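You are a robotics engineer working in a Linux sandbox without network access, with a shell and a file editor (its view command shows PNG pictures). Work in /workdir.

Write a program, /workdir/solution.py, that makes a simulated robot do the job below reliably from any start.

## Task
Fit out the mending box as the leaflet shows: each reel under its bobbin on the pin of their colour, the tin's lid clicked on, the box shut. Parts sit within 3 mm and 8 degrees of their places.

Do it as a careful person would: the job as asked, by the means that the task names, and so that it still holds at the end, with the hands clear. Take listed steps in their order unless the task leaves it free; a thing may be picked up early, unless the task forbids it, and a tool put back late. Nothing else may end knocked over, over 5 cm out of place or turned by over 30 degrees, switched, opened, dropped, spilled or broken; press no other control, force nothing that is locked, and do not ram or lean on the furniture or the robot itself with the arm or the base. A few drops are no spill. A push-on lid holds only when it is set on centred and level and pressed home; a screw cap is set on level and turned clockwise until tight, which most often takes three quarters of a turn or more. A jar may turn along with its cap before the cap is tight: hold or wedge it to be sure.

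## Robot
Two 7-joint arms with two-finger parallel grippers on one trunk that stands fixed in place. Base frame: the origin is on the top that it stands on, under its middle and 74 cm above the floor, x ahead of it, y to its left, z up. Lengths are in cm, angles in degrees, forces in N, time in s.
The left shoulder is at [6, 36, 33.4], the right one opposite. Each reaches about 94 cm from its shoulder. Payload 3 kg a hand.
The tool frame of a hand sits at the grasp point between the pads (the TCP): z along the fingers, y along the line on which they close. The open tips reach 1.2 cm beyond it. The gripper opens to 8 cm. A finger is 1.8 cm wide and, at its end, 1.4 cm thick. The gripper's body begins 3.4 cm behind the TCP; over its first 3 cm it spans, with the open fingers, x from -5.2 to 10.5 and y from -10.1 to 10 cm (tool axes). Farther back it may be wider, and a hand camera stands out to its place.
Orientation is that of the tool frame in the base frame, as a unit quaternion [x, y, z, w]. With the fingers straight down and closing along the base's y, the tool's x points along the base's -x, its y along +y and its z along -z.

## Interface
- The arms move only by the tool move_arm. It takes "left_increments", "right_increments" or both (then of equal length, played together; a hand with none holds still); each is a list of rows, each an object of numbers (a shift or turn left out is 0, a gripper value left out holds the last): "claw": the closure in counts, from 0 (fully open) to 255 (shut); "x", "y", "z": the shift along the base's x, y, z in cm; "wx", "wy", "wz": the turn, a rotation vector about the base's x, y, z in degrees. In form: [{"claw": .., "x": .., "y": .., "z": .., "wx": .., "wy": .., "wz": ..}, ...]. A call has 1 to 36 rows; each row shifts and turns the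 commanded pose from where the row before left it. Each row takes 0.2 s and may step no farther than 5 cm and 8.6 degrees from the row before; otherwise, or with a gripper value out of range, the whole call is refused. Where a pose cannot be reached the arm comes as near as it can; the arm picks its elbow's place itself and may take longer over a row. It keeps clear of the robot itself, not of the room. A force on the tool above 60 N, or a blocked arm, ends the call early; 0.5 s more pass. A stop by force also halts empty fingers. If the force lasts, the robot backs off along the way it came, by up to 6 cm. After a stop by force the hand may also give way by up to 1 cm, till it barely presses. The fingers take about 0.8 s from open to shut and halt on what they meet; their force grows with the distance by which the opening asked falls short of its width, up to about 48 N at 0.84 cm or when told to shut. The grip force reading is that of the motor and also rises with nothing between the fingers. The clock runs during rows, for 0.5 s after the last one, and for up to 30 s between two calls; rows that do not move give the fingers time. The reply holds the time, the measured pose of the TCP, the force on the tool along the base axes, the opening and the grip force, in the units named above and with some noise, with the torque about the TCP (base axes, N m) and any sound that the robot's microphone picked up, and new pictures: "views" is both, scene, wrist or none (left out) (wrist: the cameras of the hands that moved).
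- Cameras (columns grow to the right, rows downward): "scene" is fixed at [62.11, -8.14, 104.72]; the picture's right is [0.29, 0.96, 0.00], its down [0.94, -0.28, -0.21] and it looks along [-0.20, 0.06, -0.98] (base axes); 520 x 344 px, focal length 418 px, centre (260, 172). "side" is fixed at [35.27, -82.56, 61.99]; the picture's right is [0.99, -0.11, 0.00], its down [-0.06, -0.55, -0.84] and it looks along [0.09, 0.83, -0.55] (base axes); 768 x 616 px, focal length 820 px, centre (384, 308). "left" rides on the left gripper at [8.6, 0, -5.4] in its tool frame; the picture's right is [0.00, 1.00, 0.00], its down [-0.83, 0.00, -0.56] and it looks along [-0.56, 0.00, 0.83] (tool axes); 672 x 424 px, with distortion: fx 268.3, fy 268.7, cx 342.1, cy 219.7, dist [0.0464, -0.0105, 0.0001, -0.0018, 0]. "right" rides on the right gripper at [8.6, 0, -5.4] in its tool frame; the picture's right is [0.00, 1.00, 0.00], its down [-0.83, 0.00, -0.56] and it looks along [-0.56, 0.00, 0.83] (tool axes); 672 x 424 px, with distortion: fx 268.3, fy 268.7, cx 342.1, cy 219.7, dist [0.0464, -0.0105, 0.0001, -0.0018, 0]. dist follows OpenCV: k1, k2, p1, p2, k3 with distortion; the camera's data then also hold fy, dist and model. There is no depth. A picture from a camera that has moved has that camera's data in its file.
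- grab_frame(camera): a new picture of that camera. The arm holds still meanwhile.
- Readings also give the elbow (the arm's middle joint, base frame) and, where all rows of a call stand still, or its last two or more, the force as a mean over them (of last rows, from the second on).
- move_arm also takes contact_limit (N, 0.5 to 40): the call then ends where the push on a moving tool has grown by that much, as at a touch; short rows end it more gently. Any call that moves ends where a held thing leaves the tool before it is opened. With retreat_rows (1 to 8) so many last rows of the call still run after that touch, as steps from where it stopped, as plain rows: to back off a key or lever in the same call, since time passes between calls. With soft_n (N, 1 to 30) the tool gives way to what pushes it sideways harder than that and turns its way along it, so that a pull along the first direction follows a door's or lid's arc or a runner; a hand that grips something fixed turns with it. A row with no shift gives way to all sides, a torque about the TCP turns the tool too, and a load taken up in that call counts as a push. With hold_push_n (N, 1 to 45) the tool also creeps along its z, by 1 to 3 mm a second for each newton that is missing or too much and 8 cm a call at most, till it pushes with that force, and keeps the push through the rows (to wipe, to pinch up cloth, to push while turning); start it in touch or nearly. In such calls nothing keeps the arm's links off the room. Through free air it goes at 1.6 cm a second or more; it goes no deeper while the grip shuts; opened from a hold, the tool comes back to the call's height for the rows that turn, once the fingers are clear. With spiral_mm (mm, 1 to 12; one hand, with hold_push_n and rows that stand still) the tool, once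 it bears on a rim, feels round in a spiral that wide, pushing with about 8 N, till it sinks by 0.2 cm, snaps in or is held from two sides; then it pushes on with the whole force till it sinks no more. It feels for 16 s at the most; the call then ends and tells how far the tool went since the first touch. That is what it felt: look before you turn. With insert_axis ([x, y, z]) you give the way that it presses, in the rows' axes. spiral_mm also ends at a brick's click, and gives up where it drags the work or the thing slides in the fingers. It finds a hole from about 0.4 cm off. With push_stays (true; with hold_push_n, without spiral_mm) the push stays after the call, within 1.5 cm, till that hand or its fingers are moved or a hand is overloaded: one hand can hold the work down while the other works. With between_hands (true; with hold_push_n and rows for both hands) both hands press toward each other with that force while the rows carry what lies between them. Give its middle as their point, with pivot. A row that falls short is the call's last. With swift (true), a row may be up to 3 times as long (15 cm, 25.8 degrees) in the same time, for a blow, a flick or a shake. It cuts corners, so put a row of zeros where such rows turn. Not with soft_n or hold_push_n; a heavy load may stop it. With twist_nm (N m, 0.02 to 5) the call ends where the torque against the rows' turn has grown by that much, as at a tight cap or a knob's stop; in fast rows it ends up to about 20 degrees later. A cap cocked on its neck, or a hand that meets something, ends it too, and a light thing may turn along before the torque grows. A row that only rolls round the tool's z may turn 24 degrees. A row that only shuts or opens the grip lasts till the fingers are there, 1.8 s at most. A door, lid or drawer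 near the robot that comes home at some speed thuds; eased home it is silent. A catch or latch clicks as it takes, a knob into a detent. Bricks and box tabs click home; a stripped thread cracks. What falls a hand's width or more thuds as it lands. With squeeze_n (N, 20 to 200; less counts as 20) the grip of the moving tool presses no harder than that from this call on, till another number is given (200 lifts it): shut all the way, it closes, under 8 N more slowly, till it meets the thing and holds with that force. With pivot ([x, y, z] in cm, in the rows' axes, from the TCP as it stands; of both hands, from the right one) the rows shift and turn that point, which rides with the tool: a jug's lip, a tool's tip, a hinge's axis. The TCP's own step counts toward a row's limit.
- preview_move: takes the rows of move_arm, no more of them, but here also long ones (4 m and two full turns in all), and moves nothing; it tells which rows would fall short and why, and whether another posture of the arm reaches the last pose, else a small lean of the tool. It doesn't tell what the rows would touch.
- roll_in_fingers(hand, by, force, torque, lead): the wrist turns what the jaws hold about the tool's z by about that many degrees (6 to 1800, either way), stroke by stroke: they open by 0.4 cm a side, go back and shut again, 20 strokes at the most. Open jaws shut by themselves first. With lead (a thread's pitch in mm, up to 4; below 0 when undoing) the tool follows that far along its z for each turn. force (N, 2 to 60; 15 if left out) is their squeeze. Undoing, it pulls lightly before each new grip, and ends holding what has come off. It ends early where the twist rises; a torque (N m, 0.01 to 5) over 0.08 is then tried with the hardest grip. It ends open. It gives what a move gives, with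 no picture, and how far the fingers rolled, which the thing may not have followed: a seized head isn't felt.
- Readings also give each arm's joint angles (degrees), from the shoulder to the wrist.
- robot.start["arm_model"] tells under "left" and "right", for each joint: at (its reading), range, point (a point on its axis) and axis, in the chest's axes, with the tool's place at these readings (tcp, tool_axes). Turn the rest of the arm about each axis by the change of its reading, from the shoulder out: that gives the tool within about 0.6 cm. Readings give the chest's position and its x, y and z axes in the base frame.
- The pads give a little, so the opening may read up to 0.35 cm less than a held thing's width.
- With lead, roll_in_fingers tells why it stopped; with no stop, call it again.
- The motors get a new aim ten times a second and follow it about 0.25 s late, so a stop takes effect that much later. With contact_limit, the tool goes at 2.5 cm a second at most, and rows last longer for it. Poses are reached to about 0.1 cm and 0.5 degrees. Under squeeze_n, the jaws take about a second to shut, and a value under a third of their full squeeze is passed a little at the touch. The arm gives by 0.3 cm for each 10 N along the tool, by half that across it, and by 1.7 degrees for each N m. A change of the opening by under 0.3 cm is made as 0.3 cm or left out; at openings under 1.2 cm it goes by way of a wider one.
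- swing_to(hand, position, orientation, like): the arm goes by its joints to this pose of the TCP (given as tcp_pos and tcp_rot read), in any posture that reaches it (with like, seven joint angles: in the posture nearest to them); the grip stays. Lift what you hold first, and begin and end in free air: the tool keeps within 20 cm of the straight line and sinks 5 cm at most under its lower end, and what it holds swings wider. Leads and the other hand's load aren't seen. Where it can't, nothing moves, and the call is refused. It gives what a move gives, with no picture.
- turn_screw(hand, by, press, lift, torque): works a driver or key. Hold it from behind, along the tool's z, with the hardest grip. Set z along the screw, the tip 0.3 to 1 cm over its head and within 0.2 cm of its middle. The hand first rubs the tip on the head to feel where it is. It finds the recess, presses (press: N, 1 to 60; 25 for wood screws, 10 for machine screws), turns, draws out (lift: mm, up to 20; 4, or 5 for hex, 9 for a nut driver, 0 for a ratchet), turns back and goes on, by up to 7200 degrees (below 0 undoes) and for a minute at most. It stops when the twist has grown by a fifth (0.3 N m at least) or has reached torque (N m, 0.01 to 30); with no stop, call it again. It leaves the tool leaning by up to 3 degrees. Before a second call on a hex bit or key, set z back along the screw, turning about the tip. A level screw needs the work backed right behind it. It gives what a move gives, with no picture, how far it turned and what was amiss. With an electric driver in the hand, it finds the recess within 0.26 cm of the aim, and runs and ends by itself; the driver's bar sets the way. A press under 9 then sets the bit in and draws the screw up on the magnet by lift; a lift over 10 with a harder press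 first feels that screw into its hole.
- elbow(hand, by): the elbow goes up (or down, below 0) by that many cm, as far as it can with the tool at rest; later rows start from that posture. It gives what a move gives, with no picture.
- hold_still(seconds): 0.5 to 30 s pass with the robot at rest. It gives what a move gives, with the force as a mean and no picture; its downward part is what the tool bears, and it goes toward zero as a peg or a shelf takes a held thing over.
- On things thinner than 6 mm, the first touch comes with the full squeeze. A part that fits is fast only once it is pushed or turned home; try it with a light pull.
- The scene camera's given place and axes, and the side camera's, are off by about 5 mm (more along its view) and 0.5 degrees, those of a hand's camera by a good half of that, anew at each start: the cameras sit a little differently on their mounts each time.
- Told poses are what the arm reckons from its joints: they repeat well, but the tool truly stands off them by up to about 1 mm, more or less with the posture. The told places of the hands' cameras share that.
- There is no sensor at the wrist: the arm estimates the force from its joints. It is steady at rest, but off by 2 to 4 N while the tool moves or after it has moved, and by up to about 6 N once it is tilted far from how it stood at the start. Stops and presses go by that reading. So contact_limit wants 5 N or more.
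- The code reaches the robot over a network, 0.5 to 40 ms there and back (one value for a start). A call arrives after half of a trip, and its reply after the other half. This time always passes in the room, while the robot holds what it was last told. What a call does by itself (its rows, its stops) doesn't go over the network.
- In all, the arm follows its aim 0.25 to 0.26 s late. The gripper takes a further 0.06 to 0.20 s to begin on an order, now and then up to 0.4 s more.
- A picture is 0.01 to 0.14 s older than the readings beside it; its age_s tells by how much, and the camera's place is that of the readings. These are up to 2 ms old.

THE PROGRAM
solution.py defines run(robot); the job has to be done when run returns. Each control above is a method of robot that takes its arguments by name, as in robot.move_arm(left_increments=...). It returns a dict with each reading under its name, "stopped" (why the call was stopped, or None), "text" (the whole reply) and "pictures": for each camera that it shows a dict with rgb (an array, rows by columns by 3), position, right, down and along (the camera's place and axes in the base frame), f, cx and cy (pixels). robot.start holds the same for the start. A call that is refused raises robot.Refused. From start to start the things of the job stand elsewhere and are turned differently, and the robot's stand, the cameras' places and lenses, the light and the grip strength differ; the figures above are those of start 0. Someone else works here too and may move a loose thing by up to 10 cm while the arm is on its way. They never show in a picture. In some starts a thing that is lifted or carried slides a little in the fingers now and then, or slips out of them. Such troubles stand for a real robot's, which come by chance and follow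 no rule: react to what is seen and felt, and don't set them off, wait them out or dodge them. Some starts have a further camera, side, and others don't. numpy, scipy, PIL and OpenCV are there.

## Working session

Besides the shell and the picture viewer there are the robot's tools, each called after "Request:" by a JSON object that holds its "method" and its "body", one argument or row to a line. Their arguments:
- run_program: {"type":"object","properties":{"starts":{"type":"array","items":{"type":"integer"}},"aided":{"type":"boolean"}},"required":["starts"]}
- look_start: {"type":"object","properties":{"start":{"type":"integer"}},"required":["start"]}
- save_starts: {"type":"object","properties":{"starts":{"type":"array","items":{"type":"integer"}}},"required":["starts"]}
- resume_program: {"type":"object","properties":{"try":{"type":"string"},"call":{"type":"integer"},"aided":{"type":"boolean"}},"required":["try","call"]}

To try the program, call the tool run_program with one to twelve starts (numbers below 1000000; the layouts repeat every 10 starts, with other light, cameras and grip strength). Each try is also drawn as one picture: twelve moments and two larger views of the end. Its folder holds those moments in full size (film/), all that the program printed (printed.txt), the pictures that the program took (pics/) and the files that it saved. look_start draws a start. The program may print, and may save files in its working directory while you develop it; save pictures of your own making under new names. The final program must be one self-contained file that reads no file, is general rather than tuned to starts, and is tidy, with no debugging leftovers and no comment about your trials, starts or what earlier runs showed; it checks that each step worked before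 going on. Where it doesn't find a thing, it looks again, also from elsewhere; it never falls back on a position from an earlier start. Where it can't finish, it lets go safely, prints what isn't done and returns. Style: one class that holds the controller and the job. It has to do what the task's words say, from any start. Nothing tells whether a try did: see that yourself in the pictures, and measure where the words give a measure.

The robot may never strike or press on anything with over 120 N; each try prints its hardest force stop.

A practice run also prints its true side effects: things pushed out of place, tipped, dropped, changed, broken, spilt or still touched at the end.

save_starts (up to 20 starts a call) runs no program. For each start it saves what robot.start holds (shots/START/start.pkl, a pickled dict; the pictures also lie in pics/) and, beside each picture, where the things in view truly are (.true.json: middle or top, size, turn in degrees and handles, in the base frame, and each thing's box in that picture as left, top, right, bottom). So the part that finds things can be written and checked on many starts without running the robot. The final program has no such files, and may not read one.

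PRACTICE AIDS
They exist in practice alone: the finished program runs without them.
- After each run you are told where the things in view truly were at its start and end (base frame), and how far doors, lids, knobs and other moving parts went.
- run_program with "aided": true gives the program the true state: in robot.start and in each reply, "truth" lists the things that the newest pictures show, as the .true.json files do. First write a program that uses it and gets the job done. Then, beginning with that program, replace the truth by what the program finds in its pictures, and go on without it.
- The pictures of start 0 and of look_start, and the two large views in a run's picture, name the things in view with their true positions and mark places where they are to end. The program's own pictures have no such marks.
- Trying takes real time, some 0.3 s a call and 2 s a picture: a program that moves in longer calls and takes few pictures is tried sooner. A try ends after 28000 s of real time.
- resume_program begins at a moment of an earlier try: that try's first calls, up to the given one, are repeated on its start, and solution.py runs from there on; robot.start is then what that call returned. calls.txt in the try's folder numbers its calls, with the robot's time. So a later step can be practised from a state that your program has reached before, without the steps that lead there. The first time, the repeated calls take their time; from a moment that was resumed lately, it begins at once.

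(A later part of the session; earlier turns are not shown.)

```bash
cd /workdir; cat src/d_job.py
```

```text
# --------------------------------------------------------------------- job

SURE = 0.3
ATTEMPTS = 6
MAT_MIDDLE, MAT_HALF = np.array([0.6, -5.9]), np.array([38.6, 16.1])
LEVEL = np.array([1, 1, 0.1, 0, 0, 5])
STILL = 0.03 * LEVEL


class MendingBox:
    """Drives the left arm through the leaflet's steps; the right arm keeps out of the way."""

    def __init__(self, robot):
        self.robot = robot
        self.reply = robot.start
        self.hand = self.aim = self.read_pose("left")
        self.told_mount = inverse(self.hand) @ camera_pose(robot.start["pictures"]["left"])
        self.mount = self.told_mount
        self.shoulders = {side: np.array(robot.start["arm_model"][side]["point"][0][:2]) for side in ("left", "right")}
        self.things = kit()
        self.box = self.mat = self.view = None
        self.room, self.feet = [], []
        self.held = self.in_hand = None
        self.clicked = False

    # ---- the arm

    def read_pose(self, side):
        pose = frame(*self.reply[f"{side}_tcp_pos"])
        pose[:3, :3] = Rotation.from_quat(self.reply[f"{side}_tcp_rot"]).as_matrix()
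        return pose @ FINGERS_DOWN

    @property
    def width(self):
        return self.reply["left_gripper_width"]

    def bearing(self, pose):
        """The hand's yaw at this place with its last joint in the middle of its range."""
        way = pose[:2, 3] - self.shoulders["left"]
        return np.degrees(np.arctan2(way[1], way[0])) + np.mean(self.robot.start["arm_model"]["left"]["range"][6])

    def wrist_turn(self, pose):
        return wrap(yaw_of(pose) - self.bearing(pose))

    def path(self, start, end, step):
        """Poses along a straight line, eased at both ends, turning the way that the wrist allows."""
        ends = []
        for pose in (start, end):
            yaw = self.bearing(pose) + self.wrist_turn(pose)
            ends.append(np.r_[pose[:3, 3], yaw, rotation_vector(frame(yaw=-yaw) @ pose)])
        change = ends[1] - ends[0]
        rows = max(np.linalg.norm(change[:3]) / step, (abs(change[3]) + np.linalg.norm(change[4:])) / 8.4)
        pace = np.ones(max(1, int(np.ceil(rows))))
        if step > 1 and rows > 0.5:
            pace = np.r_[0.5, pace[1:], 0.5]
        states = ends[0] + np.outer(np.cumsum(pace) / pace.sum(), change)
        return [frame(*state[:4], lean=state[4:]) for state in states]

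    @staticmethod
    def rows_along(poses):
        steps = [np.r_[b[:3, 3] - a[:3, 3], rotation_vector(b @ inverse(a))] for a, b in zip(poses, poses[1:])]
        return [dict(zip(("x", "y", "z", "wx", "wy", "wz"), map(float, step))) for step in steps]

    def play(self, rows, **options):
        """Run rows on the left arm; tells whether they ran to their end without a touch."""
        for first in range(0, len(rows), 36):
            self.reply = self.robot.move_arm(left_increments=rows[first:first + 36], **options)
            self.hand = self.read_pose("left")
            self.clicked |= any(sound in str(self.reply.get("heard")) for sound in ("snap", "click"))
            note(self, options)  #DBG
            stopped = self.reply["stopped"] or ""
            if stopped:
                self.aim = self.hand
            if self.held and ("left the tool" in stopped or self.width < 0.4 * self.held.width):
                self.held.pose = frame(*self.hand[:2, 3], self.mat[2, 3])
                self.held.lost, self.held = True, None
                raise RuntimeError("it slipped out of the fingers")
            if stopped and "contact_limit" not in options:
                raise RuntimeError(f"the arm was stopped: {stopped}")
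            if stopped:
                return False
        return True

    @staticmethod
    def claw(width):
        return int(round(255 * (1 - np.clip(width / 8, 0, 1))))

    def follow(self, poses, opening=None, **options):
        """Go through the poses; `opening` is a row's number and the width that the fingers take from there on."""
        rows = self.rows_along([self.aim] + poses)
        if opening:
            rows[opening[0]]["claw"] = self.claw(opening[1])
        self.aim = poses[-1]
        return self.play(rows, **options)

    def move(self, pose, step=3.5, **options):
        return self.follow(self.path(self.aim, pose, step), **options)

    def settle(self, pose, within, size):
        """Take out what the arm falls short of a nearby pose in free air, for a thing of this half size."""
        for _ in range(3):
            turn = np.radians(np.linalg.norm(rotation_vector(pose @ inverse(self.hand))))
            log("    settle", (inverse(pose) @ self.hand)[:3, 3], rotation_vector(inverse(pose) @ self.hand))  #DBG
            if max(np.linalg.norm((pose - self.hand)[:3, 3] * [1, 1, 0.5]), turn * size) < within:
                break
            self.aim = self.hand
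            self.move(pose, 1.0)
        self.aim = self.hand

    def open_to(self, width):
        self.play([{"claw": self.claw(width)}, {"z": 0.0}])

    def grip(self, force):
        self.play([{"claw": 255}, {"z": 0.0}, {"z": 0.0}], squeeze_n=force)

    def carried_points(self):
        points = [PALM_POINTS, finger_points(self.width)]
        if self.held:
            points.append(carry(self.in_hand, self.held.shape.edges[:, :3]))
        return np.vstack(points)

    def cruising_height(self, pose):
        """The height at which a hand turned like this, and its load, clear everything on the mat."""
        return max(map(top_of, self.blocks(but=self.held))) + 0.8 - (self.carried_points() @ pose[2, :3]).min()

    def above(self, pose):
        return raised(pose, max(0, self.cruising_height(pose) - pose[2, 3]))

    def travel(self, *stops, width=None):
        """Rise, and pass over the things to above the last stop, giving the leaflet a wide berth."""
        corner = self.above(self.aim)
        poses = self.path(self.aim, corner, 1.5) if corner[2, 3] > self.aim[2, 3] + 0.1 else []
        opening, points = width and (len(poses), width), self.carried_points()[::3]
        for stop in stops:
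            stop = self.above(stop)
            for pose in self.path(corner, stop, 3.0)[:-1]:
                depth = 0.5 - distance_to(carry(pose, points), self.room[:1]).min()
                poses.append(frame(*(-1.15 * max(depth, 0) * self.mat[:3, 1])) @ pose)
            poses.append(stop)
            corner = stop
        poses = [p for a, b in zip([self.aim] + poses, poses)
                 for p in (self.path(a, b, 3) if np.linalg.norm(b[:3, 3] - a[:3, 3]) > 4.5 else [b])]
        self.follow(poses + poses[-1:], opening)
        self.aim = self.hand

    def lower(self, pose):
        """Shift to over a pose and feel the way down to it between the pads; tells whether that way was free."""
        way = UP - pose[2, 1] * pose[:3, 1]
        over = frame(*(way / way[2] * (self.aim[2, 3] - pose[2, 3]))) @ pose
        return self.follow(self.path(self.aim, over, 1) + self.path(over, pose, 0.5), contact_limit=10)

    def within_reach(self, pose):
        poses = self.path(self.aim, self.above(pose), 3.0)
        rows = self.rows_along([self.aim, *poses[2:-1:3], poses[-1], pose])
        return "fall short" not in self.robot.preview_move(left_increments=rows)["text"]

    def move_right(self, pose, width):
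        """Take the right hand straight to a pose and then set its fingers; gives their opening."""
        start = self.read_pose("right")
        change = np.r_[(pose - start)[:3, 3], rotation_vector(pose @ inverse(start))]
        count = int(max(np.linalg.norm(change[:3]) / 3, np.linalg.norm(change[3:]) / 7)) + 5
        rows = self.rows_along([nudged(start, share * change) for share in np.linspace(0, 1, min(count, 33))])
        self.reply = self.robot.move_arm(right_increments=rows)
        log("  right", (self.read_pose("right") - pose)[:3, 3], rotation_vector(self.read_pose("right") @ inverse(pose)), self.reply["right_joint angles"], self.reply["right_gripper_width"], self.reply["right_ft_force"], self.reply["stopped"])  #DBG
        self.reply = self.robot.move_arm(right_increments=[{"claw": self.claw(width)}, {"z": 0.0}])
        return self.reply["right_gripper_width"]

    def park_right_arm(self):
        self.move_right(frame(*(self.shoulders["right"] + [39, -12]), 34, -30), 8)

    # ---- looking

    def look(self):
        """A picture from the hand's camera, which also gives the hand's pose more finely."""
        self.reply = {**self.reply, **self.robot.grab_frame(camera="left")}
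        picture = self.reply["pictures"]["left"]
        self.hand = camera_pose(picture) @ inverse(self.told_mount)
        self.view = make_view(picture, self.hand @ self.mount, blocks_at(self.hand, finger_blocks(self.width)))
        self.view.hand = self.hand
        keep(self, self.view)  #DBG
        return self.view

    def pose_of(self, thing):
        if thing is self.held:
            return self.hand @ self.in_hand
        return self.box @ thing.home if thing.done else thing.pose

    def blocks(self, but=None, box=True):
        """The space taken by all that has been found."""
        blocks = self.feet + (blocks_at(self.box, BOX.blocks) if box else [])
        for thing in self.things:
            if thing is not but and not thing.lost:
                blocks += blocks_at(self.pose_of(thing), thing.shape.blocks)
        return blocks

    def ground(self):
        """The box's floor, the mat and the table."""
        return (blocks_at(self.box, [brick(0, 0, -5, 0, 12.8, 8.3)])
                + blocks_at(self.mat, [brick(*MAT_MIDDLE, -5, 0, *MAT_HALF), brick(0, 0, -9, -0.6, 99, 99)]))

    def find_box(self, view, near, radius, height, enough=0.25):
        rests = [frame(z=near[2], yaw=yaw) for yaw in range(0, 360, 4)]
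        sightings = search(view, BOX, rests, near, radius, self.blocks(box=False), height, count=2)
        log("box", sightings[:1])  #DBG
        if sightings and sightings[0].score > enough:
            self.box = sightings[0].pose
            return True
        return False

    def track_box(self, views):
        """Bring the box's pose up to date; tells whether the views show the box.

        Past its own lid, so little of it shows that its pose can only be confirmed.
        """
        blocks, glimpse = self.blocks(box=False), self.held and self.held.shape is BOX_LID
        sighting = judge(views, BOX, fit(views, BOX, self.box, STILL if glimpse else LEVEL, blocks), blocks)
        if sighting.edges < 0.45 and not glimpse:
            pose = fit(views, BOX, home_in(views[0], BOX, self.box, blocks).pose, LEVEL, blocks)
            sighting = max(sighting, judge(views, BOX, pose, blocks), key=lambda each: each.edges)
        log("  track box", sighting.seen, [sighting], self.box)  #DBG
        if sighting.edges > 0.35:
            self.box = sighting.pose
            return True
        if glimpse:
            return sighting.edges > 0.15 or sighting.seen < 80
        return any(self.find_box(view, self.box[:3, 3], 14, 0.1) for view in views)

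    def look_down(self, place, height, turn):
        """A view from so high above a place on the mat, with the wrist turned so far from its middle."""
        place = self.mat @ frame(*carry(inverse(self.mat), place[:3, 3])[:2].clip([-27, -24], [42, 5]), height)
        self.travel(frame(*place[:3, 3], self.bearing(place) + turn), width=8)
        return self.look()

    def look_round(self, place, height=13):
        turns = sorted((-135, -45, 45, 135), reverse=bool(self.wrist_turn(self.aim) > 0))
        return [self.look_down(place, height, turn) for turn in turns]

    def first_views(self):
        """Views of the table from the scene camera, and then from the raised hand too."""
        for y in (None, -10, 10):
            if y is not None:
                self.move(frame(52, y, 34, -30))
                yield self.look()
            picture = self.robot.grab_frame(camera="scene")["pictures"]["scene"]
            yield make_view(picture, camera_pose(picture))

    def get_bearings(self):
        self.park_right_arm()
        for view in self.first_views():
            if self.find_box(view, np.array([45.0, 0, 1]), 55, 0.1, 0.1):
                first = self.box
                self.lay_out_room(first)
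                if self.calibrate() or self.calibrate():
                    moved = np.abs(carry(self.box - first, BOX.edges[:, :3])).max() > 3
                    return self.lay_out_room(raised(first, (self.box - first)[2, 3]) if moved else self.box)
        raise RuntimeError("the box was not found")

    def lay_out_room(self, box):
        """The mat's frame, and what the hand has to keep clear of: the leaflet and the robot's feet."""
        self.mat = box @ frame(z=BOX_FOOT)
        leaflet = blocks_at(self.mat @ frame(-3, 12, lean=(-29, 0, 0)), [brick(0, 10, -5, 33, 32, 10)])
        self.room = leaflet + [drum(0, 0, 0, 60, 9), drum(*self.shoulders["right"], 0, 45, 10)]

    def inside_mat(self, points):
        """How far the points lie inside the mat's wooden border."""
        return (MAT_HALF - abs(carry(inverse(self.mat), points)[..., :2] - MAT_MIDDLE)).min(-1)

    def calibrate(self):
        """Find how the camera sits on the hand, from views of the box and the fingers; tells whether they agree."""
        views, traces, pads = [], [], []
        for turn, height in ((50, 20.5), (120, 13.5), (35, 11.5), (-50, 13.5), (-130, 11.5)):
            view = self.look_down(self.box @ frame(0, -1), height, turn)
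            if not self.find_box(view, self.box[:3, 3], 14, 0.5 if views else 1.2):
                if not views:
                    return False
                continue
            pose = fit([view], BOX, self.box, (1, 1, 1, 1, 1, 1))
            views.append(view)
            traces.append(trace(view, outline(view, BOX, pose), pose, 1.5))
            pads.append(self.trace_pads(view))

        def errors(values):
            mount = nudged(self.told_mount, values[:6])
            box = nudged(self.box, np.r_[values[6:9], 0, 0, values[9]])
            wobbles = values[10:].reshape(-1, 6)
            parts = []
            for view, traced, pad, wobble in zip(views, traces, pads, wobbles):
                parts += [misses(view, traced, box, nudged(view.hand, wobble) @ mount),
                          misses(view, pad, np.eye(4), mount)]
            parts = np.concatenate(parts)
            return np.r_[parts / (1 + (parts / 0.3) ** 2) ** 0.25, (wobbles * [30, 30, 30, 12, 12, 12]).ravel(), values[:6]]

        values = least_squares(errors, np.zeros(10 + 6 * len(views))).x
        log("calibration", len(views), np.percentile(abs(errors(values)), [50, 85, 95]), abs(values[10:]).max(), abs(values[:6]).max())  #DBG
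        if sum(len(pad.points) > 0.85 * len(PAD_LINES) for pad in pads) < 2 or len(views) < 3:
            return False
        if np.percentile(abs(errors(values)), 90) > 0.7 or abs(values[10:]).max() > 0.25:
            return False
        self.mount = nudged(self.told_mount, values[:6])
< truncated lines 300-609 >
...axes, blocks = self.held.shape, view.hand[:3, :3], self.blocks(but=self.held)
        pose, turns = view.hand @ self.in_hand, bool(shape.symmetry)

        def refit(slack, x=(0,), z=(0,), pitch=(0,), yaw=(0,), blur=0.8, reaches=(3, 2, 1.5)):
            poses = view.hand @ nudged_all(np.eye(4), grid(x, [0], z, [0], pitch, yaw), np.zeros(3)) @ self.in_hand
            start = best_of([view], shape, pose, poses, blur, blocks)
            return judge([view], shape, fit([view], shape, start, slack, blocks, axes, reaches), blocks)

        sighting = refit((0.01, 0.01, 0.005, 0.03, 0.03, 0.2 * turns), reaches=(2, 1.5))
        steady = sighting  #DBG
        if standing and not self.held.board:
            sighting = refit((0.1, 0.1, 0.02, 0.3, 0.3, 2 * turns), x=span(0.3, 0.03))
        elif shape is BOX_LID:
            slack = (0.03, 0.02, 0.03, 0.1, 1, 1)
            swung = refit(slack, z=span(0.6, 0.1), pitch=span(5, 1), yaw=span(10, 0.4), blur=2)
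            sighting = max(refit(slack), swung, key=lambda each: each.edges)
        elif not self.held.board:
            slid = refit((0.2, 0.05, 0.2, 0.3, 3, 0), x=span(0.8, 0.1), z=span(0.8, 0.1), pitch=span(12, 2))
            if slid.edges > max(sighting.edges, 0.15) + 0.14 + 0.3 * abs((slid.pose - pose)[:3, 3] @ axes[:, 0]):
                sighting = slid
        log("  in hand", [steady], view.hand, *(["| SLID" * (not standing) or "|", [sighting], view.hand] * (sighting is not steady)))  #DBG
        self.in_hand = inverse(view.hand) @ sighting.pose

    def goal(self, home, yaw):
        """The hand's pose, turned as near to this yaw as it may be, with which the held thing is at `home`."""
        spin = yaw - yaw_of(home @ inverse(self.in_hand))
        if self.held.shape.symmetry:
            spin = 180 * round(spin / 180)
        return home @ frame(yaw=spin) @ inverse(self.in_hand)

    def bring(self, goal):
        """Carry the held thing to above the hand's pose `goal`. Long things are turned clear of the box and the leaflet."""
        stops = [goal]
        if self.held.shape.symmetry and abs(wrap(yaw_of(goal) - yaw_of(self.aim))) > 10:
            spot = carry(self.mat, (0, -8, 0)) if self.held.shape is BOX_LID else self.held.berth[:3, 3]
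            stops[:0] = [frame(*spot, yaw_of(pose)) for pose in (self.aim, goal)]
        self.travel(*stops)

    def best_goal(self, home):
        """The hand's pose with the most room round it in which the held thing is at `home`."""
        blocks = self.blocks(but=self.held)
        return max((self.goal(home, yaw) for yaw in range(0, 360, 5)), key=lambda g: self.merit(g, self.width + 0.5, blocks))

    def hover(self, thing):
        """Carry the held thing to over its home, wherever the box now is; gives the hand's yaw there."""
        for _ in range(3):
            before, goal = self.box, self.best_goal(self.box @ thing.home)
            log("  place yaw", wrap(yaw_of(goal) - yaw_of(self.box)), self.merit(goal, self.width + 0.5, self.blocks(but=thing)))  #DBG
            self.bring(self.above(goal) @ frame(1, 0, 3) if thing.shape is BOX_LID else goal)
            view = self.look()
            self.see_in_hand(view)
            if not self.track_box([view]):
                break
            if np.abs((self.box - before) @ thing.home).max() < 0.8:
                self.aim = self.hand
                return yaw_of(goal)
        raise RuntimeError("the box is no longer where it was")

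    def push_home(self, goal, snug):
        """Go down to the goal by feel, and push on from within `snug` of it; gives how far above it the hand ends."""
        self.move(raised(goal, -0.3), 0.25, contact_limit=8)
        log("  inserted", (inverse(goal) @ self.hand)[:3, 3], self.reply["left_ft_force"], self.width)  #DBG
        if 0.1 < self.hand[2, 3] - goal[2, 3] < snug:
            self.move(raised(goal, -1.0), 0.2, contact_limit=22)
            log("  pushed", (inverse(goal) @ self.hand)[:3, 3], self.reply["left_ft_force"], self.width)  #DBG
        return self.hand[2, 3] - goal[2, 3]

    def slot_in(self, thing):
        """Dip one end of a divider into the box and bring it up to the wall; then level it and slide it down."""
        yaw, half = self.hover(thing), thing.shape.half[0]
        goal = self.goal(self.box @ thing.home, yaw)
        corner = self.in_hand[:3, 3] - [half, 0, 0]

        def dipped(inward, height, rise):
            pitch = -np.degrees(rise / (2 * half))
            return nudged(goal, np.r_[inward * goal[:3, 0] + height * UP, pitch * goal[:3, 1]], corner)

        start = dipped(0.45, LIP_TOP + 0.35, 1.0)
        if not self.lower(start):
            raise RuntimeError("it met something on its way down")
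        self.settle(start, 0.07, half)
        stops = [self.aim, dipped(0.45, 2.85, 1.0), dipped(-0.14, 2.85, 1.0), dipped(-0.18, 2.85, 0.5),
                 dipped(-0.22, 2.85, 0), dipped(-0.17, 2.75, 0)]
        if not self.follow([pose for a, b in zip(stops, stops[1:]) for pose in self.path(a, b, 0.25)], contact_limit=14):
            raise RuntimeError("it did not go between the walls")
        for aside, skew in ((0, 0), (0.12, 0), (-0.12, 0), (0, 0.12), (0, -0.12)):
            self.track_box([self.look()])
            goal = self.goal(self.box @ thing.home @ frame(y=aside, yaw=np.degrees(skew / half)), yaw)
            log("  level", (inverse(goal) @ self.hand)[:3, 3], rotation_vector(inverse(goal) @ self.hand))  #DBG
            goal = goal @ frame(x=(inverse(goal) @ self.hand)[0, 3])
            self.settle(raised(goal, 2.75), 0.08, half)
            if self.push_home(goal, thing.snug) < 1.0:
                return
        raise RuntimeError("it did not go into its guides")

    def insert(self, thing):
        """Seat the held thing straight down on its pin, in its ring or on its rim."""
        self.clicked &= thing.shape is not TIN_LID
        for offset in ((0, 0), (0, 0), (0.15, 0), (-0.15, 0), (0, 0.15), (0, -0.15)):
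            yaw = self.hover(thing)
            goal = self.goal(self.box @ thing.home, yaw) @ frame(*offset)
            if self.lower(raised(goal, thing.entry + 0.35)):
                self.see_in_hand(self.look())
                goal = self.goal(self.box @ thing.home, yaw) @ frame(*offset)
                self.settle(raised(goal, thing.entry + 0.3), 0.06, thing.shape.half.max())
                self.push_home(goal, 0 if thing.shape is TIN_LID else thing.snug)
                self.see_in_hand(self.look())
                proud = (inverse(self.box @ thing.home) @ self.pose_of(thing))[2, 3]
                if proud < (thing.snug if thing.shape is TIN_LID else 0.22):
                    return
            self.move(self.above(self.aim), 1.0)
        raise RuntimeError("it did not go into its place")

    def release(self):
        """Let go of the held thing where it stands, and rise clear of it."""
        thing = self.held
        thing.pose, self.held = self.pose_of(thing), None
        self.open_to(self.width + 0.5)
        self.move(self.above(self.aim), 1.0)

    def plan_set_down(self, thing):
        """The hand's pose that leaves the held thing on a free spot of the mat: upright if it can, else on its side."""
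        blocks, plans = self.blocks(but=thing), []
        spots = carry(self.mat, grid(range(-18, 35, 2), range(-18, 3, 2), [0]))
        room = np.minimum(distance_to(spots + 0.5 * UP, blocks), self.inside_mat(spots)).clip(None, 5)
        room -= 0.03 * np.linalg.norm(spots - self.hand[:3, 3], axis=1)
        for _ in range(4):
            spot, free = spots[room.argmax()], room.max()
            room -= 9 * (np.linalg.norm(spots - spot, axis=1) < 5)
            for yaw, pitch in grid(range(0, 360, 20), span(60, 3)):
                hand = frame(*spot, yaw, (0, pitch, 0))
                hand = raised(hand, spot[2] - carry(hand @ self.in_hand, thing.shape.edges[:, :3])[:, 2].min())
                tilt = tilt_of(hand @ self.in_hand)
                tilt = min(tilt, 180 - tilt) if thing.two_faced else tilt
                drawback = min(tilt / 8 + (tilt / 22) ** 4, 6 + abs(tilt - 90) / 4, 10 + (180 - tilt) / 6)
                if drawback < 12:
                    plans.append(Record(hand=hand, worth=self.merit(hand, self.width + 0.5, blocks) - drawback + free / 2))
        plan = self.best_in_reach(plans)
        log("  set down", (inverse(self.mat) @ plan.hand)[:3, 3], "hand tilt", tilt_of(plan.hand), "thing tilt", tilt_of(plan.hand @ self.in_hand), plan.worth)  #DBG
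        return plan.hand

    def set_down(self):
        """Put the held thing on the mat: a divider or the box's lid where it first stood, others on a free spot."""
        thing = self.held
        if thing.board and tilt_of(self.in_hand) > 45:
            self.turn_upright()
        self.move(self.above(self.aim), 1.0)
        self.see_in_hand(self.look())
        goal = self.best_goal(thing.berth) if thing.shape.symmetry else self.plan_set_down(thing)
        self.bring(goal)
        self.aim = self.hand
        if self.lower(raised(goal, 1.2)):
            self.settle(raised(goal, 1.2), 0.06, thing.shape.half.max())
            self.push_home(goal, 0)
        self.release()
        thing.lost = True

    def press_on(self, thing):
        """Press on the middle of a thing with the shut fingers; the tin's lid harder and harder, till it clicks."""
        blocks, middle = self.blocks(but=thing), carry(thing.pose, (0, 0, thing.shape.height + FINGER_TIP))
        top = max((frame(*middle, yaw_of(self.aim) + turn) for turn in range(0, 360, 30)),
                  key=lambda pose: min(self.merit(pose, 0, blocks), 3))
        self.travel(top)
        self.grip(25)
        if self.lower(raised(top, 0.6)):
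            self.settle(raised(top, 0.6), 0.08, 1)
        for force, step in ((22, 0.2), (36, 0.2), (40, 0.35)):
            self.move(raised(self.aim, -1 - force / 20), step, contact_limit=force)
            log("  press", (inverse(top) @ self.hand)[:3, 3], self.reply["left_ft_force"])  #DBG
            if self.clicked or thing.shape is not TIN_LID:
                return self.move(self.above(self.aim), 1.0)
        raise RuntimeError("it did not click")

    def near_home(self, thing, pose, proud=0.0):
        off = inverse(self.box @ thing.home) @ pose
        askew = abs(wrap(yaw_of(off), 180)) * bool(thing.shape.symmetry)
        rim = np.radians(max(tilt_of(off), askew)) * thing.shape.half.max()
        return np.hypot(*off[:2, 3]) < 0.28 and max(abs(off[2, 3]), rim) < 0.25 + proud and tilt_of(off) < 8

    def is_home(self, views, thing):
        home, blocks = self.box @ thing.home, self.blocks(but=thing)
        slack = (0.3, 0.3, 0.1, 2, 2, 2 * bool(thing.shape.symmetry))
        sighting = judge(views, thing.shape, fit(views, thing.shape, home, slack, blocks), blocks)
        log("  result", sighting.seen, [sighting], home)  #DBG
        return sighting.edges > 0.2 and self.near_home(thing, sighting.pose)

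    # ---- the leaflet's steps

    def fetch(self, thing, tried):
        """Get a thing into the fingers the right way up, standing it up first if need be.

        Where it turns out to lie in its place already, gives the views that show that.
        """
        for go in range(7):
            if thing.lost:
                views = self.look_for(thing)
                self.note_berth(thing)
                if len(tried) % 3 < 2 and self.near_home(thing, thing.pose, thing.snug / 2):
                    tried.append(np.eye(4))
                    return views
                plans = self.grasp_plans(thing, tried)
                if go < 3 and plans and not any(plan.free for plan in plans):
                    self.drag(thing, self.way_out(thing, plans))
                    continue
            if self.pick(thing, tried):
                return []
            self.set_down()
        raise RuntimeError("it could not be stood up")

    def fit_in(self, thing, tried):
        """One go at a thing: fetch it, seat it, let go and check it."""
        views = self.fetch(thing, tried)
        if self.held:
            if thing.board:
                self.slot_in(thing)
            else:
                self.insert(thing)
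            self.release()
        if not self.clicked if thing.shape is TIN_LID else views and not self.near_home(thing, thing.pose):
            self.press_on(thing)
            views = []
        if not views:
            views = [self.look()]
            if thing.shape is not BOX_LID:
                self.track_box(views)
        thing.done = self.is_home(views, thing)
        if not thing.done:
            raise RuntimeError("it does not sit in its place")

    def recover(self, thing):
        """After a mishap, empty the hand, doubt where the thing is and make sure of the box."""
        self.aim = self.hand
        if self.held:
            self.set_down()
        self.move(self.above(self.aim), 1.0)
        thing.lost = True
        if not self.track_box(self.look_round(self.box)) and thing.shape is not BOX_LID:
            raise RuntimeError("the box was not found")

    def work_on(self, thing):
        tried = []
        for attempt in range(ATTEMPTS):
            log("==", thing.name, self.reply["clock"])  #DBG
            try:
                if attempt:
                    self.recover(thing)
                return self.fit_in(thing, tried)
            except (RuntimeError, self.robot.Refused) as trouble:
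                print(f"{thing.name}: {trouble}")
                log("TROUBLE", trouble)  #DBG
        raise RuntimeError(f"the {thing.name} could not be fitted")

    def inspect(self, contents):
        """Look into the box from all round, and fit again what is no longer in its place."""
        views = self.look_round(self.box)
        self.track_box(views)
        for thing in [thing for thing in contents if self.is_gone(views, thing)]:
            thing.done, thing.lost = False, True
            self.work_on(thing)

    def withdraw(self):
        """Empty the hand, by feel if nothing else works, and raise it clear."""
        self.aim = self.hand
        for step in (self.set_down, lambda: self.move(raised(self.aim, -30), 0.5, contact_limit=8), self.release):
            try:
                if self.held:
                    step()
            except (RuntimeError, self.robot.Refused) as trouble:
                print(f"While letting go: {trouble}")
        self.move(raised(self.aim, 12), 2.0, contact_limit=30)

    def run(self):
        *contents, lid = self.things
        try:
            self.get_bearings()
            self.survey()
            for thing in contents:
                self.work_on(thing)
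            self.inspect(contents)
            self.work_on(lid)
        except (RuntimeError, self.robot.Refused) as trouble:
            print(f"Stopped, as {trouble}. Not done: " + ", ".join(t.name for t in self.things if not t.done))
        self.withdraw()


def run(robot):
    MendingBox(robot).run()
```

```bash
cd /workdir; sed -n 298,612p src/d_job.py
```

```text
            return False
        self.mount = nudged(self.told_mount, values[:6])
        self.box = nudged(self.box, np.r_[values[6:9], 0, 0, values[9]])
        log("mount", values[:6].round(3).tolist(), "wobble", abs(values[10:].reshape(-1, 6)).max(0).round(3).tolist(), self.box[:3, 3], yaw_of(self.box), [len(p.points) for p in pads])  #DBG
        return True

    @staticmethod
    def trace_pads(view):
        """The lines of the open fingers' pads in a view, wherever the camera sits on its mount."""
        pose = view.hand
        for reach, step, blur in ((1.6, 0.1, 2), (0.2, 0.04, 1)):
            poses = pose @ nudged_all(np.eye(4), grid(*[span(reach, step)] * 3, [0], [0], [0]), np.zeros(3))
            pose = poses[edge_scores(view, PAD_LINES, poses, blur).argmax()]
        pads = Record(edges=PAD_LINES, blocks=[], middle=np.zeros(3))
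        return trace(view, PAD_LINES, fit([changed(view, blocks=[])], pads, pose, (1, 1, 1, 0, 0, 0)), 1.5)

    def rests(self, thing, yaws=range(0, 180, 5)):
        """The ways in which a thing may stand on the mat."""
        return [frame(z=self.mat[2, 3], yaw=yaw_of(self.mat) + yaw) for yaw in (yaws if thing.shape.symmetry else [0])]

    def mat_border(self):
        """The wood round the mat, whose edges are not those of a divider."""
        middles = MAT_MIDDLE + radials(4)[:, :2] * (MAT_HALF + 59)
        return blocks_at(self.mat, [brick(x, y, -5, 1, 60, 60) for x, y in middles])

    def standing(self, views, thing, near, radius, rests):
        """Sightings of a thing standing on the mat, best first."""
        blocks = self.blocks(but=thing) + self.ground()[:1] + self.room[:1] + self.mat_border() * thing.board
        return identify(views, thing.shape, rests, near[:3, 3], radius, blocks)

    def spot(self, views, thing, near, radius, rests, enough=0.27):
        """Search the views for a thing standing on the mat; tells whether it was found."""
        sightings = self.standing(views, thing, near, radius, rests)
        log("  spot " + thing.name, sightings[:1], self.mat if sightings else "", [round(float(s.score), 2) for s in sightings if np.abs(s.pose - sightings[0].pose).max() > 1.5][:2])  #DBG
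        if sightings and sightings[0].score > enough:
            thing.pose, thing.lost = sightings[0].pose, False
            return True
        return False

    def survey(self):
        """Look along the whole mat for every thing, the large ones first."""
        views = []
        for x in (31, 14, -4, -20):
            self.travel(self.mat @ frame(x, -6, 16, 195), width=8)
            views.append(self.look())
        middle = self.mat @ frame(*MAT_MIDDLE)
        for thing in sorted(self.things, key=lambda t: -t.shape.half.max()):
            if not self.spot(views, thing, middle, 48, self.rests(thing, (0, 90))) and thing.shape.symmetry:
                self.spot(views, thing, middle, 48, self.rests(thing))
        for thing in self.things:
            self.note_berth(thing)

    def note_berth(self, thing):
        """Remember where a thing first stood. A divider stands in feet, which stay on the mat."""
        if thing.berth is None and not thing.lost:
            thing.berth = frame(*thing.pose[:2, 3], self.mat[2, 3], yaw_of(thing.pose))
            self.feet += blocks_at(thing.berth, DIVIDER_FEET * thing.board)

    def seeds(self, views, thing, near, blocks):
        """Sets of rough poses for a thing that may lie anyhow near a place on the mat, and how rough they are."""
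        shape = thing.shape
        if thing.board:
            edges = straight_edges(views, near[2], blocks + self.mat_border())
            for some in (edges[:6], edges[6:18]):
                yield edge_seeds(shape, some), 0.5
        elif shape is BOX_LID:
            turns = [frame(yaw=yaw, lean=(a, b, 0)) for yaw, a, b in grid(range(0, 180, 4), span(18, 6), span(12, 6))]
            yield colour_seeds(views, shape, near, turns), 2.1
        else:
            tilts = [*range(0, 181, 15), 90, 90, 90]
            turns = [frame(yaw=yaw, lean=(tilt, 0, 0)) for yaw, tilt in grid(range(0, 360, 5), tilts)]
            underside = changed(shape, key=int(shape.patches[0, 6]), anchor=shape.patches[0, :3])
            for guise in (shape, underside):
                yield colour_seeds(views, guise, near, turns), 0.6 * np.sqrt(shape.half.max())

    def seek(self, views, thing, place):
        """Search views from all round a place for a thing that may lie anyhow."""
        shape, blocks = thing.shape, self.blocks(but=thing) + self.ground() + self.room
        solids = [block for block in blocks if not block.round or block.half.min() > 0.65]
        known = [(BOX, self.box)] + [(other.shape, self.pose_of(other)) for other in self.things if not other.lost]
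        views = [with_depth(dim_edges_of(view, known * (shape is not BOX_LID)), blocks) for view in views]
        starts = [sighting.pose for sighting in self.standing(views, thing, place, 20, self.rests(thing))[:3]]
        best = likeliest([polish(views, shape, pose, blocks) for pose in (*starts, place, self.box @ thing.home)], shape, blocks, solids)
        for seeds, spread in self.seeds(views, thing, np.r_[place[:2, 3], self.mat[2, 3]], blocks):
            if best.score < 0.5 + 0.08 * thing.board:
                sightings = hunt(views, shape, seeds, spread, blocks, solids) + [judge(views, shape, best.pose, blocks)]
                best = likeliest(sightings, shape, blocks, solids)
        flip = frame(z=shape.height, lean=(180, 0, 0))
        if not thing.two_faced:
            sightings = [polish(views, shape, pose, blocks, 0.15) for pose in (best.pose, best.pose @ flip)]
            sightings += [judge(views, shape, each.pose @ flip, blocks) for each in sightings]
            best = likeliest(sightings, shape, blocks, solids)
        elif tilt_of(best.pose) > 90:
            best.pose = best.pose @ flip
        if not shape.symmetry and tilt_of(best.pose) < 6:
            best.pose = frame(*(carry(best.pose, shape.middle) - shape.middle))
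        log("  seek " + thing.name, float(best.score), [best], self.mat, "tilt", tilt_of(best.pose))  #DBG
        on_mat = self.inside_mat(carry(best.pose, shape.middle)) > 1
        if best.score > (0.27 if not thing.board else 0.42 if on_mat else 0.6):
            thing.pose, thing.lost = best.pose, False

    def look_for(self, thing):
        """Search for a missing thing round its last place, then everywhere; gives the views that show it."""
        places = [self.mat @ frame(*at) for at in ((0, 0), (22, 2), (14, -15), (-8, -15), (-24, 0), (36, -10))]
        for place in places if thing.pose is None else [thing.pose] + places:
            views = self.look_round(place, 16 if thing.shape.symmetry else 13)
            disturbed = [other for other in self.things if not (other.lost or other.done)
                         and np.linalg.norm((other.pose - place)[:2, 3]) < 12 and self.is_gone(views, other)]
            for other in disturbed:
                other.lost = True
            for each in disturbed + [thing]:
                self.seek(views, each, place)
            if not thing.lost:
                return views
        raise RuntimeError("it was not found")

    def is_gone(self, views, thing):
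        """Whether the views show the place of a thing without it."""
        blocks = self.blocks(but=thing)
        sighting = judge(views, thing.shape, fit(views, thing.shape, self.pose_of(thing), LEVEL, blocks), blocks)
        log("  there?", thing.name, sighting.seen, [sighting], self.pose_of(thing))  #DBG
        return sighting.seen > 80 and sighting.edges < 0.2

    def locate(self, view, thing):
        """Bring the pose of a thing that should be in view up to date."""
        blocks = self.blocks(but=thing) + self.ground()
        sighting = home_in(view, thing.shape, thing.pose, self.blocks(but=thing))
        still = judge([view], thing.shape, fit([view], thing.shape, thing.pose, STILL, blocks), blocks)
        log("  locate", [sighting], thing.pose, "still", float(still.score))  #DBG
        if sighting.score > max(SURE, still.score - 0.05):
            thing.pose = sighting.pose
        elif still.score < 0.2 and not self.spot([view], thing, thing.pose, 12, self.rests(thing), 0.45):
            raise RuntimeError("it is no longer where it was")

    # ---- taking and setting down

    def comfort(self, pose):
        """Up to 1, how far a pose of the hand keeps from the room and from the ends of the wrist's range."""
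        room = distance_to(carry(pose, PALM_POINTS), self.room).min()
        turn = abs(self.wrist_turn(pose))
        return min(room, 3 * room, 1) - 0.002 * turn - 0.2 * max(turn - 140, 0)

    def merit(self, pose, width, blocks):
        """How good a pose of the hand is: room round the fingers and the palm, and comfort."""
        near = [b for b in blocks if np.linalg.norm((b.pose - pose)[:3, 3]) < 14 + b.half.max()]
        points = carry(pose, finger_points(width)), carry(pose, PALM_POINTS)
        fingers, palm = distance_to(points[0], near), distance_to(points[1], near).min()
        ground = min(distance_to(part, self.ground()).min() - gap for part, gap in zip(points, (0.07, 0.4)))
        clash = -min(fingers.min() - 0.03, palm, 3 * ground, 0)
        return 4 * min(fingers[20:].min(), 0.8) + 2 * min(palm, 0.3) - 10 * clash - 8 * (clash > 0) + self.comfort(pose)

    def best_in_reach(self, plans):
        """Of plans with a hand's pose and a worth, the best that the arm can reach."""
        plans = sorted(plans, key=lambda plan: -plan.worth)
        while plans:
            if self.within_reach(plans[0].hand):
                return plans[0]
            plans = [plan for plan in plans if np.abs((plan.hand - plans[0].hand) * [1, 1, 1, 0.05]).max() > 0.15]
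        raise RuntimeError("it is out of reach")

    def grasp_plans(self, thing, tried):
        """The grips on a thing as it lies, each with the fingers' opening; hand poses that were tried are worth less."""
        blocks, plans = self.blocks(but=thing), []
        for grip in grips_on(thing):
            hand = thing.pose @ grip.pose
            if tilt_of(hand) < 63 and abs(hand[2, 1]) < 0.5:
                again = sum(np.abs((hand - old) * [1, 1, 1, 0.2]).max() < 0.25 for old in tried)
                for spare, drawback in ((1.4, 0), (0.6, 1.8)):
                    merit = self.merit(hand, grip.width + spare, blocks)
                    plans.append(changed(grip, hand=hand, opening=grip.width + spare, free=merit > -3,
                                         worth=merit - grip.drawback - drawback - 1.5 * again))
        return plans

    def way_out(self, thing, plans):
        """The level shift, along a free way, after which one of the planned grips on a thing has the most room."""
        blocks, points = self.blocks(but=thing), carry(thing.pose, thing.shape.edges[:, :3])
        walls = [block for block in blocks + self.room if top_of(block) > points[:, 2].min() + 0.2]
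        plans = sorted(plans, key=lambda plan: -plan.worth)
        plans = plans[:10] + plans[10::1 + 2 * (len(plans) // 200)]

        def gain(shift):
            way = points[::2] + np.linspace(0, shift, int(np.linalg.norm(shift) / 0.3) + 2)[:, None]
            gaps = distance_to(way, walls).min(1).clip(None, 0)
            if gaps.min() < gaps[0] - 0.1:
                return gaps.min() - gaps[0] - 99
            room = max(self.merit(frame(*shift) @ plan.hand, plan.opening, blocks) - plan.drawback for plan in plans)
            return room - 0.3 * np.linalg.norm(shift) - 4 * thing.board * abs(shift @ thing.pose[:3, 1])

        ways = radials(8) @ frame(yaw=yaw_of(thing.pose if thing.board else self.box))[:3, :3].T
        return max((length * way for way in ways for length in (1, 1.8, 2.7, 4.5)), key=gain)

    def drag(self, thing, shift):
        """Lay the shut fingers on a hemmed-in thing and draw it along."""
        blocks, middle = self.blocks(but=thing), carry(thing.pose, thing.shape.middle)
        points = carry(thing.pose, thing.shape.edges[:, :3])
        top = points[np.hypot(*(points - middle).T[:2]) < 2.6, 2].max() + FINGER_TIP
        plans, shift = [], frame(*(shift + 0.3 * unit(shift)))
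        for x, y, yaw in grid(span(0.8, 0.4), span(0.8, 0.4), range(0, 360, 15)):
            hand = frame(*(middle[:2] + (x, y)), top, yaw_of(self.box) + yaw)
            room = min(self.merit(pose, 0, blocks) for pose in (hand, shift @ hand))
            plans.append(Record(hand=hand, worth=room - 4 * np.hypot(x, y)))
        hand = self.best_in_reach(plans).hand
        log("  drag", shift[:3, 3] @ self.mat[:3, :3], hand[:3, 3] - middle, self.merit(hand, 0, blocks))  #DBG
        self.travel(hand)
        self.grip(25)
        if self.lower(raised(hand, 0.5)) and not self.move(raised(hand, -0.8), 0.2, contact_limit=6):
            self.follow([self.aim] * 4 + self.path(self.aim, shift @ self.aim, 0.25), hold_push_n=8)
            self.aim = self.hand
            log("  dragged", (self.hand - hand)[:3, 3] @ self.mat[:3, :3], self.reply["left_ft_force"])  #DBG
        self.move(self.above(self.aim), 1.0)
        thing.lost = True

    def vantage(self, thing, plan):
        """Above a grasp, turned from it no more than it takes to see the thing well; a board never edge-on."""
        turns = (0, 60, -60, 120, -120, 180)[thing.board:6 - thing.board]
        poses = [self.above(frame(*plan.hand[:3, 3], yaw_of(plan.hand) + turn)) for turn in turns]
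        poses = [pose for pose in poses if self.comfort(pose) > 0.2] or [max(poses, key=self.comfort)]
        blocks, counts = self.blocks(but=thing), []
        for pose in poses:
            view = changed(self.view, pose=pose @ self.mount, blocks=blocks_at(pose, finger_blocks(plan.opening)))
            counts.append(len(outline(view, thing.shape, thing.pose, blocks)))
        return next(pose for pose, count in zip(poses, counts) if count >= 0.7 * max(counts))

    def reach_round(self, thing, tried):
        """Bring the open fingers round a thing, following it if it is moved; gives the plan of the grip."""
        for _ in range(3):
            plan, before = self.best_in_reach(self.grasp_plans(thing, tried)), thing.pose
            log("  grasp worth", plan.worth, "drawback", plan.drawback, "open", plan.opening, "tilt", tilt_of(plan.hand), "in hand", tilt_of(plan.pose), plan.pose[:3, 3])  #DBG
            self.travel(self.vantage(thing, plan), width=plan.opening)
            high = self.look()
            self.locate(high, thing)
            if np.abs(thing.pose - before).max() < 0.6:
                break
        else:
            raise RuntimeError("its place is not clear")
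        self.aim = self.hand
        if tilt_of(plan.hand) > 3:
            self.travel(thing.pose @ plan.pose)
        if not self.lower(thing.pose @ plan.pose) and (self.hand - thing.pose @ plan.pose)[2, 3] > 0.25:
            tried.append(plan.hand)
            raise RuntimeError("the fingers met something on their way down")
        low, shape, blocks = self.look(), thing.shape, self.blocks(but=thing)
        lean = 3 * (tilt_of(thing.pose) > 0.01)
        slack = (0.3, 0.3, 0.05, lean, lean, 5 * bool(shape.symmetry or lean))
        sighting = judge([low], shape, fit([high, low], shape, thing.pose, slack, blocks), blocks)
        if sighting.edges < 0.25:
            sighting = judge([low], shape, polish([high, low], shape, thing.pose, blocks, 0.25).pose, blocks)
        log("  low", sighting.seen, [sighting], thing.pose)  #DBG
        shift = np.linalg.norm(((sighting.pose - thing.pose) @ plan.pose)[:3, 3])
        if sighting.seen > 30:
            if sighting.edges < 0.22 or shift > 0.6:
                tried.append(plan.hand)
                raise RuntimeError("it is not between the fingers")
            thing.pose = sighting.pose
        self.settle(thing.pose @ plan.pose, 0.12, shape.half.max())
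        return plan

    def pick(self, thing, tried):
        """Take a thing up; tells whether it is held so that it can go straight into the box."""
        plan = self.reach_round(thing, tried)
        off = inverse(self.hand) @ thing.pose @ plan.pose
        self.in_hand = frame(off[0, 3], 0, off[2, 3], lean=rotation_vector(off) * [0, 1, 0]) @ inverse(plan.squared)
        self.grip(200 if thing.shape.symmetry and plan.width == thing.width else 25)
        log("  gripped", self.width, self.reply["left_grasp_force"], self.in_hand[:3, 3])  #DBG
        if not max(0.15, plan.width - 0.7) < self.width < plan.width + 0.4:
            self.open_to(plan.opening)
            tried.append(plan.hand)
            raise RuntimeError("the grip missed it")
        self.held = thing
        self.see_in_hand(self.look(), standing=True)
        if thing.board:
            self.level_board()
        self.move(raised(self.aim, 1.2), 0.6)
        return plan.drawback < 1

    def level_board(self):
        """Raise the lower end of a held divider that slopes, so that it does not jam between the box's walls."""
        along = self.pose_of(self.held)[:3, 0]
        if abs(along[2]) > 0.02:
            lift = abs(along[2]) * self.held.shape.half[0] * UP
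            turn = np.degrees(np.arcsin(along[2])) * unit(np.cross(UP, along))
            self.move(nudged(self.aim, np.r_[lift, turn], carry(self.in_hand, self.held.shape.middle)), 0.4)

    def turn_upright(self):
        """Hand a divider that is held flat or upside down to the right hand, which turns it, and take it back."""
        thing, inverted = self.held, tilt_of(self.in_hand) > 135
        quarter = frame(yaw=90 if inverted else 90 * np.sign(self.in_hand[1, 2]))
        self.travel(frame(*(self.shoulders["right"] + [46, 33 + self.in_hand[0, 3]]), self.mat[2, 3] + 27, -90))
        middle = carry(self.pose_of(thing), thing.shape.middle)
        vice = frame(*middle, lean=(90, 0, 0)) @ frame(z=thing.shape.half[0] - 0.6, yaw=-90 * inverted)
        try:
            self.move_right(vice @ frame(z=8), 6)
            if not 0.15 < self.move_right(vice, 0) < 0.9:
                raise RuntimeError("the right hand missed it")
            self.held = None
            self.open_to(5)
            self.move(raised(self.aim, 4), 1.0)
            for _ in range(1 + inverted):
                vice = vice @ quarter
                self.move_right(vice, 0)
            self.in_hand = frame(-thing.grip[0], 0, -thing.grip[2])
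            self.move(frame(*(middle - thing.shape.middle), -90) @ inverse(self.in_hand), 1.0)
            self.grip(200)
            self.held = thing
        finally:
            self.move_right(self.read_pose("right"), 6)
            self.move_right(vice @ frame(z=8), 6)
            self.park_right_arm()

    def see_in_hand(self, view, standing=False):
        """Bring the held thing's pose in the fingers up to date. While it still stands, its height is known."""
        shape, axes, blocks = self.held.shape, view.hand[:3, :3], self.blocks(but=self.held)
        pose, turns = view.hand @ self.in_hand, bool(shape.symmetry)

        def refit(slack, x=(0,), z=(0,), pitch=(0,), yaw=(0,), blur=0.8, reaches=(3, 2, 1.5)):
```

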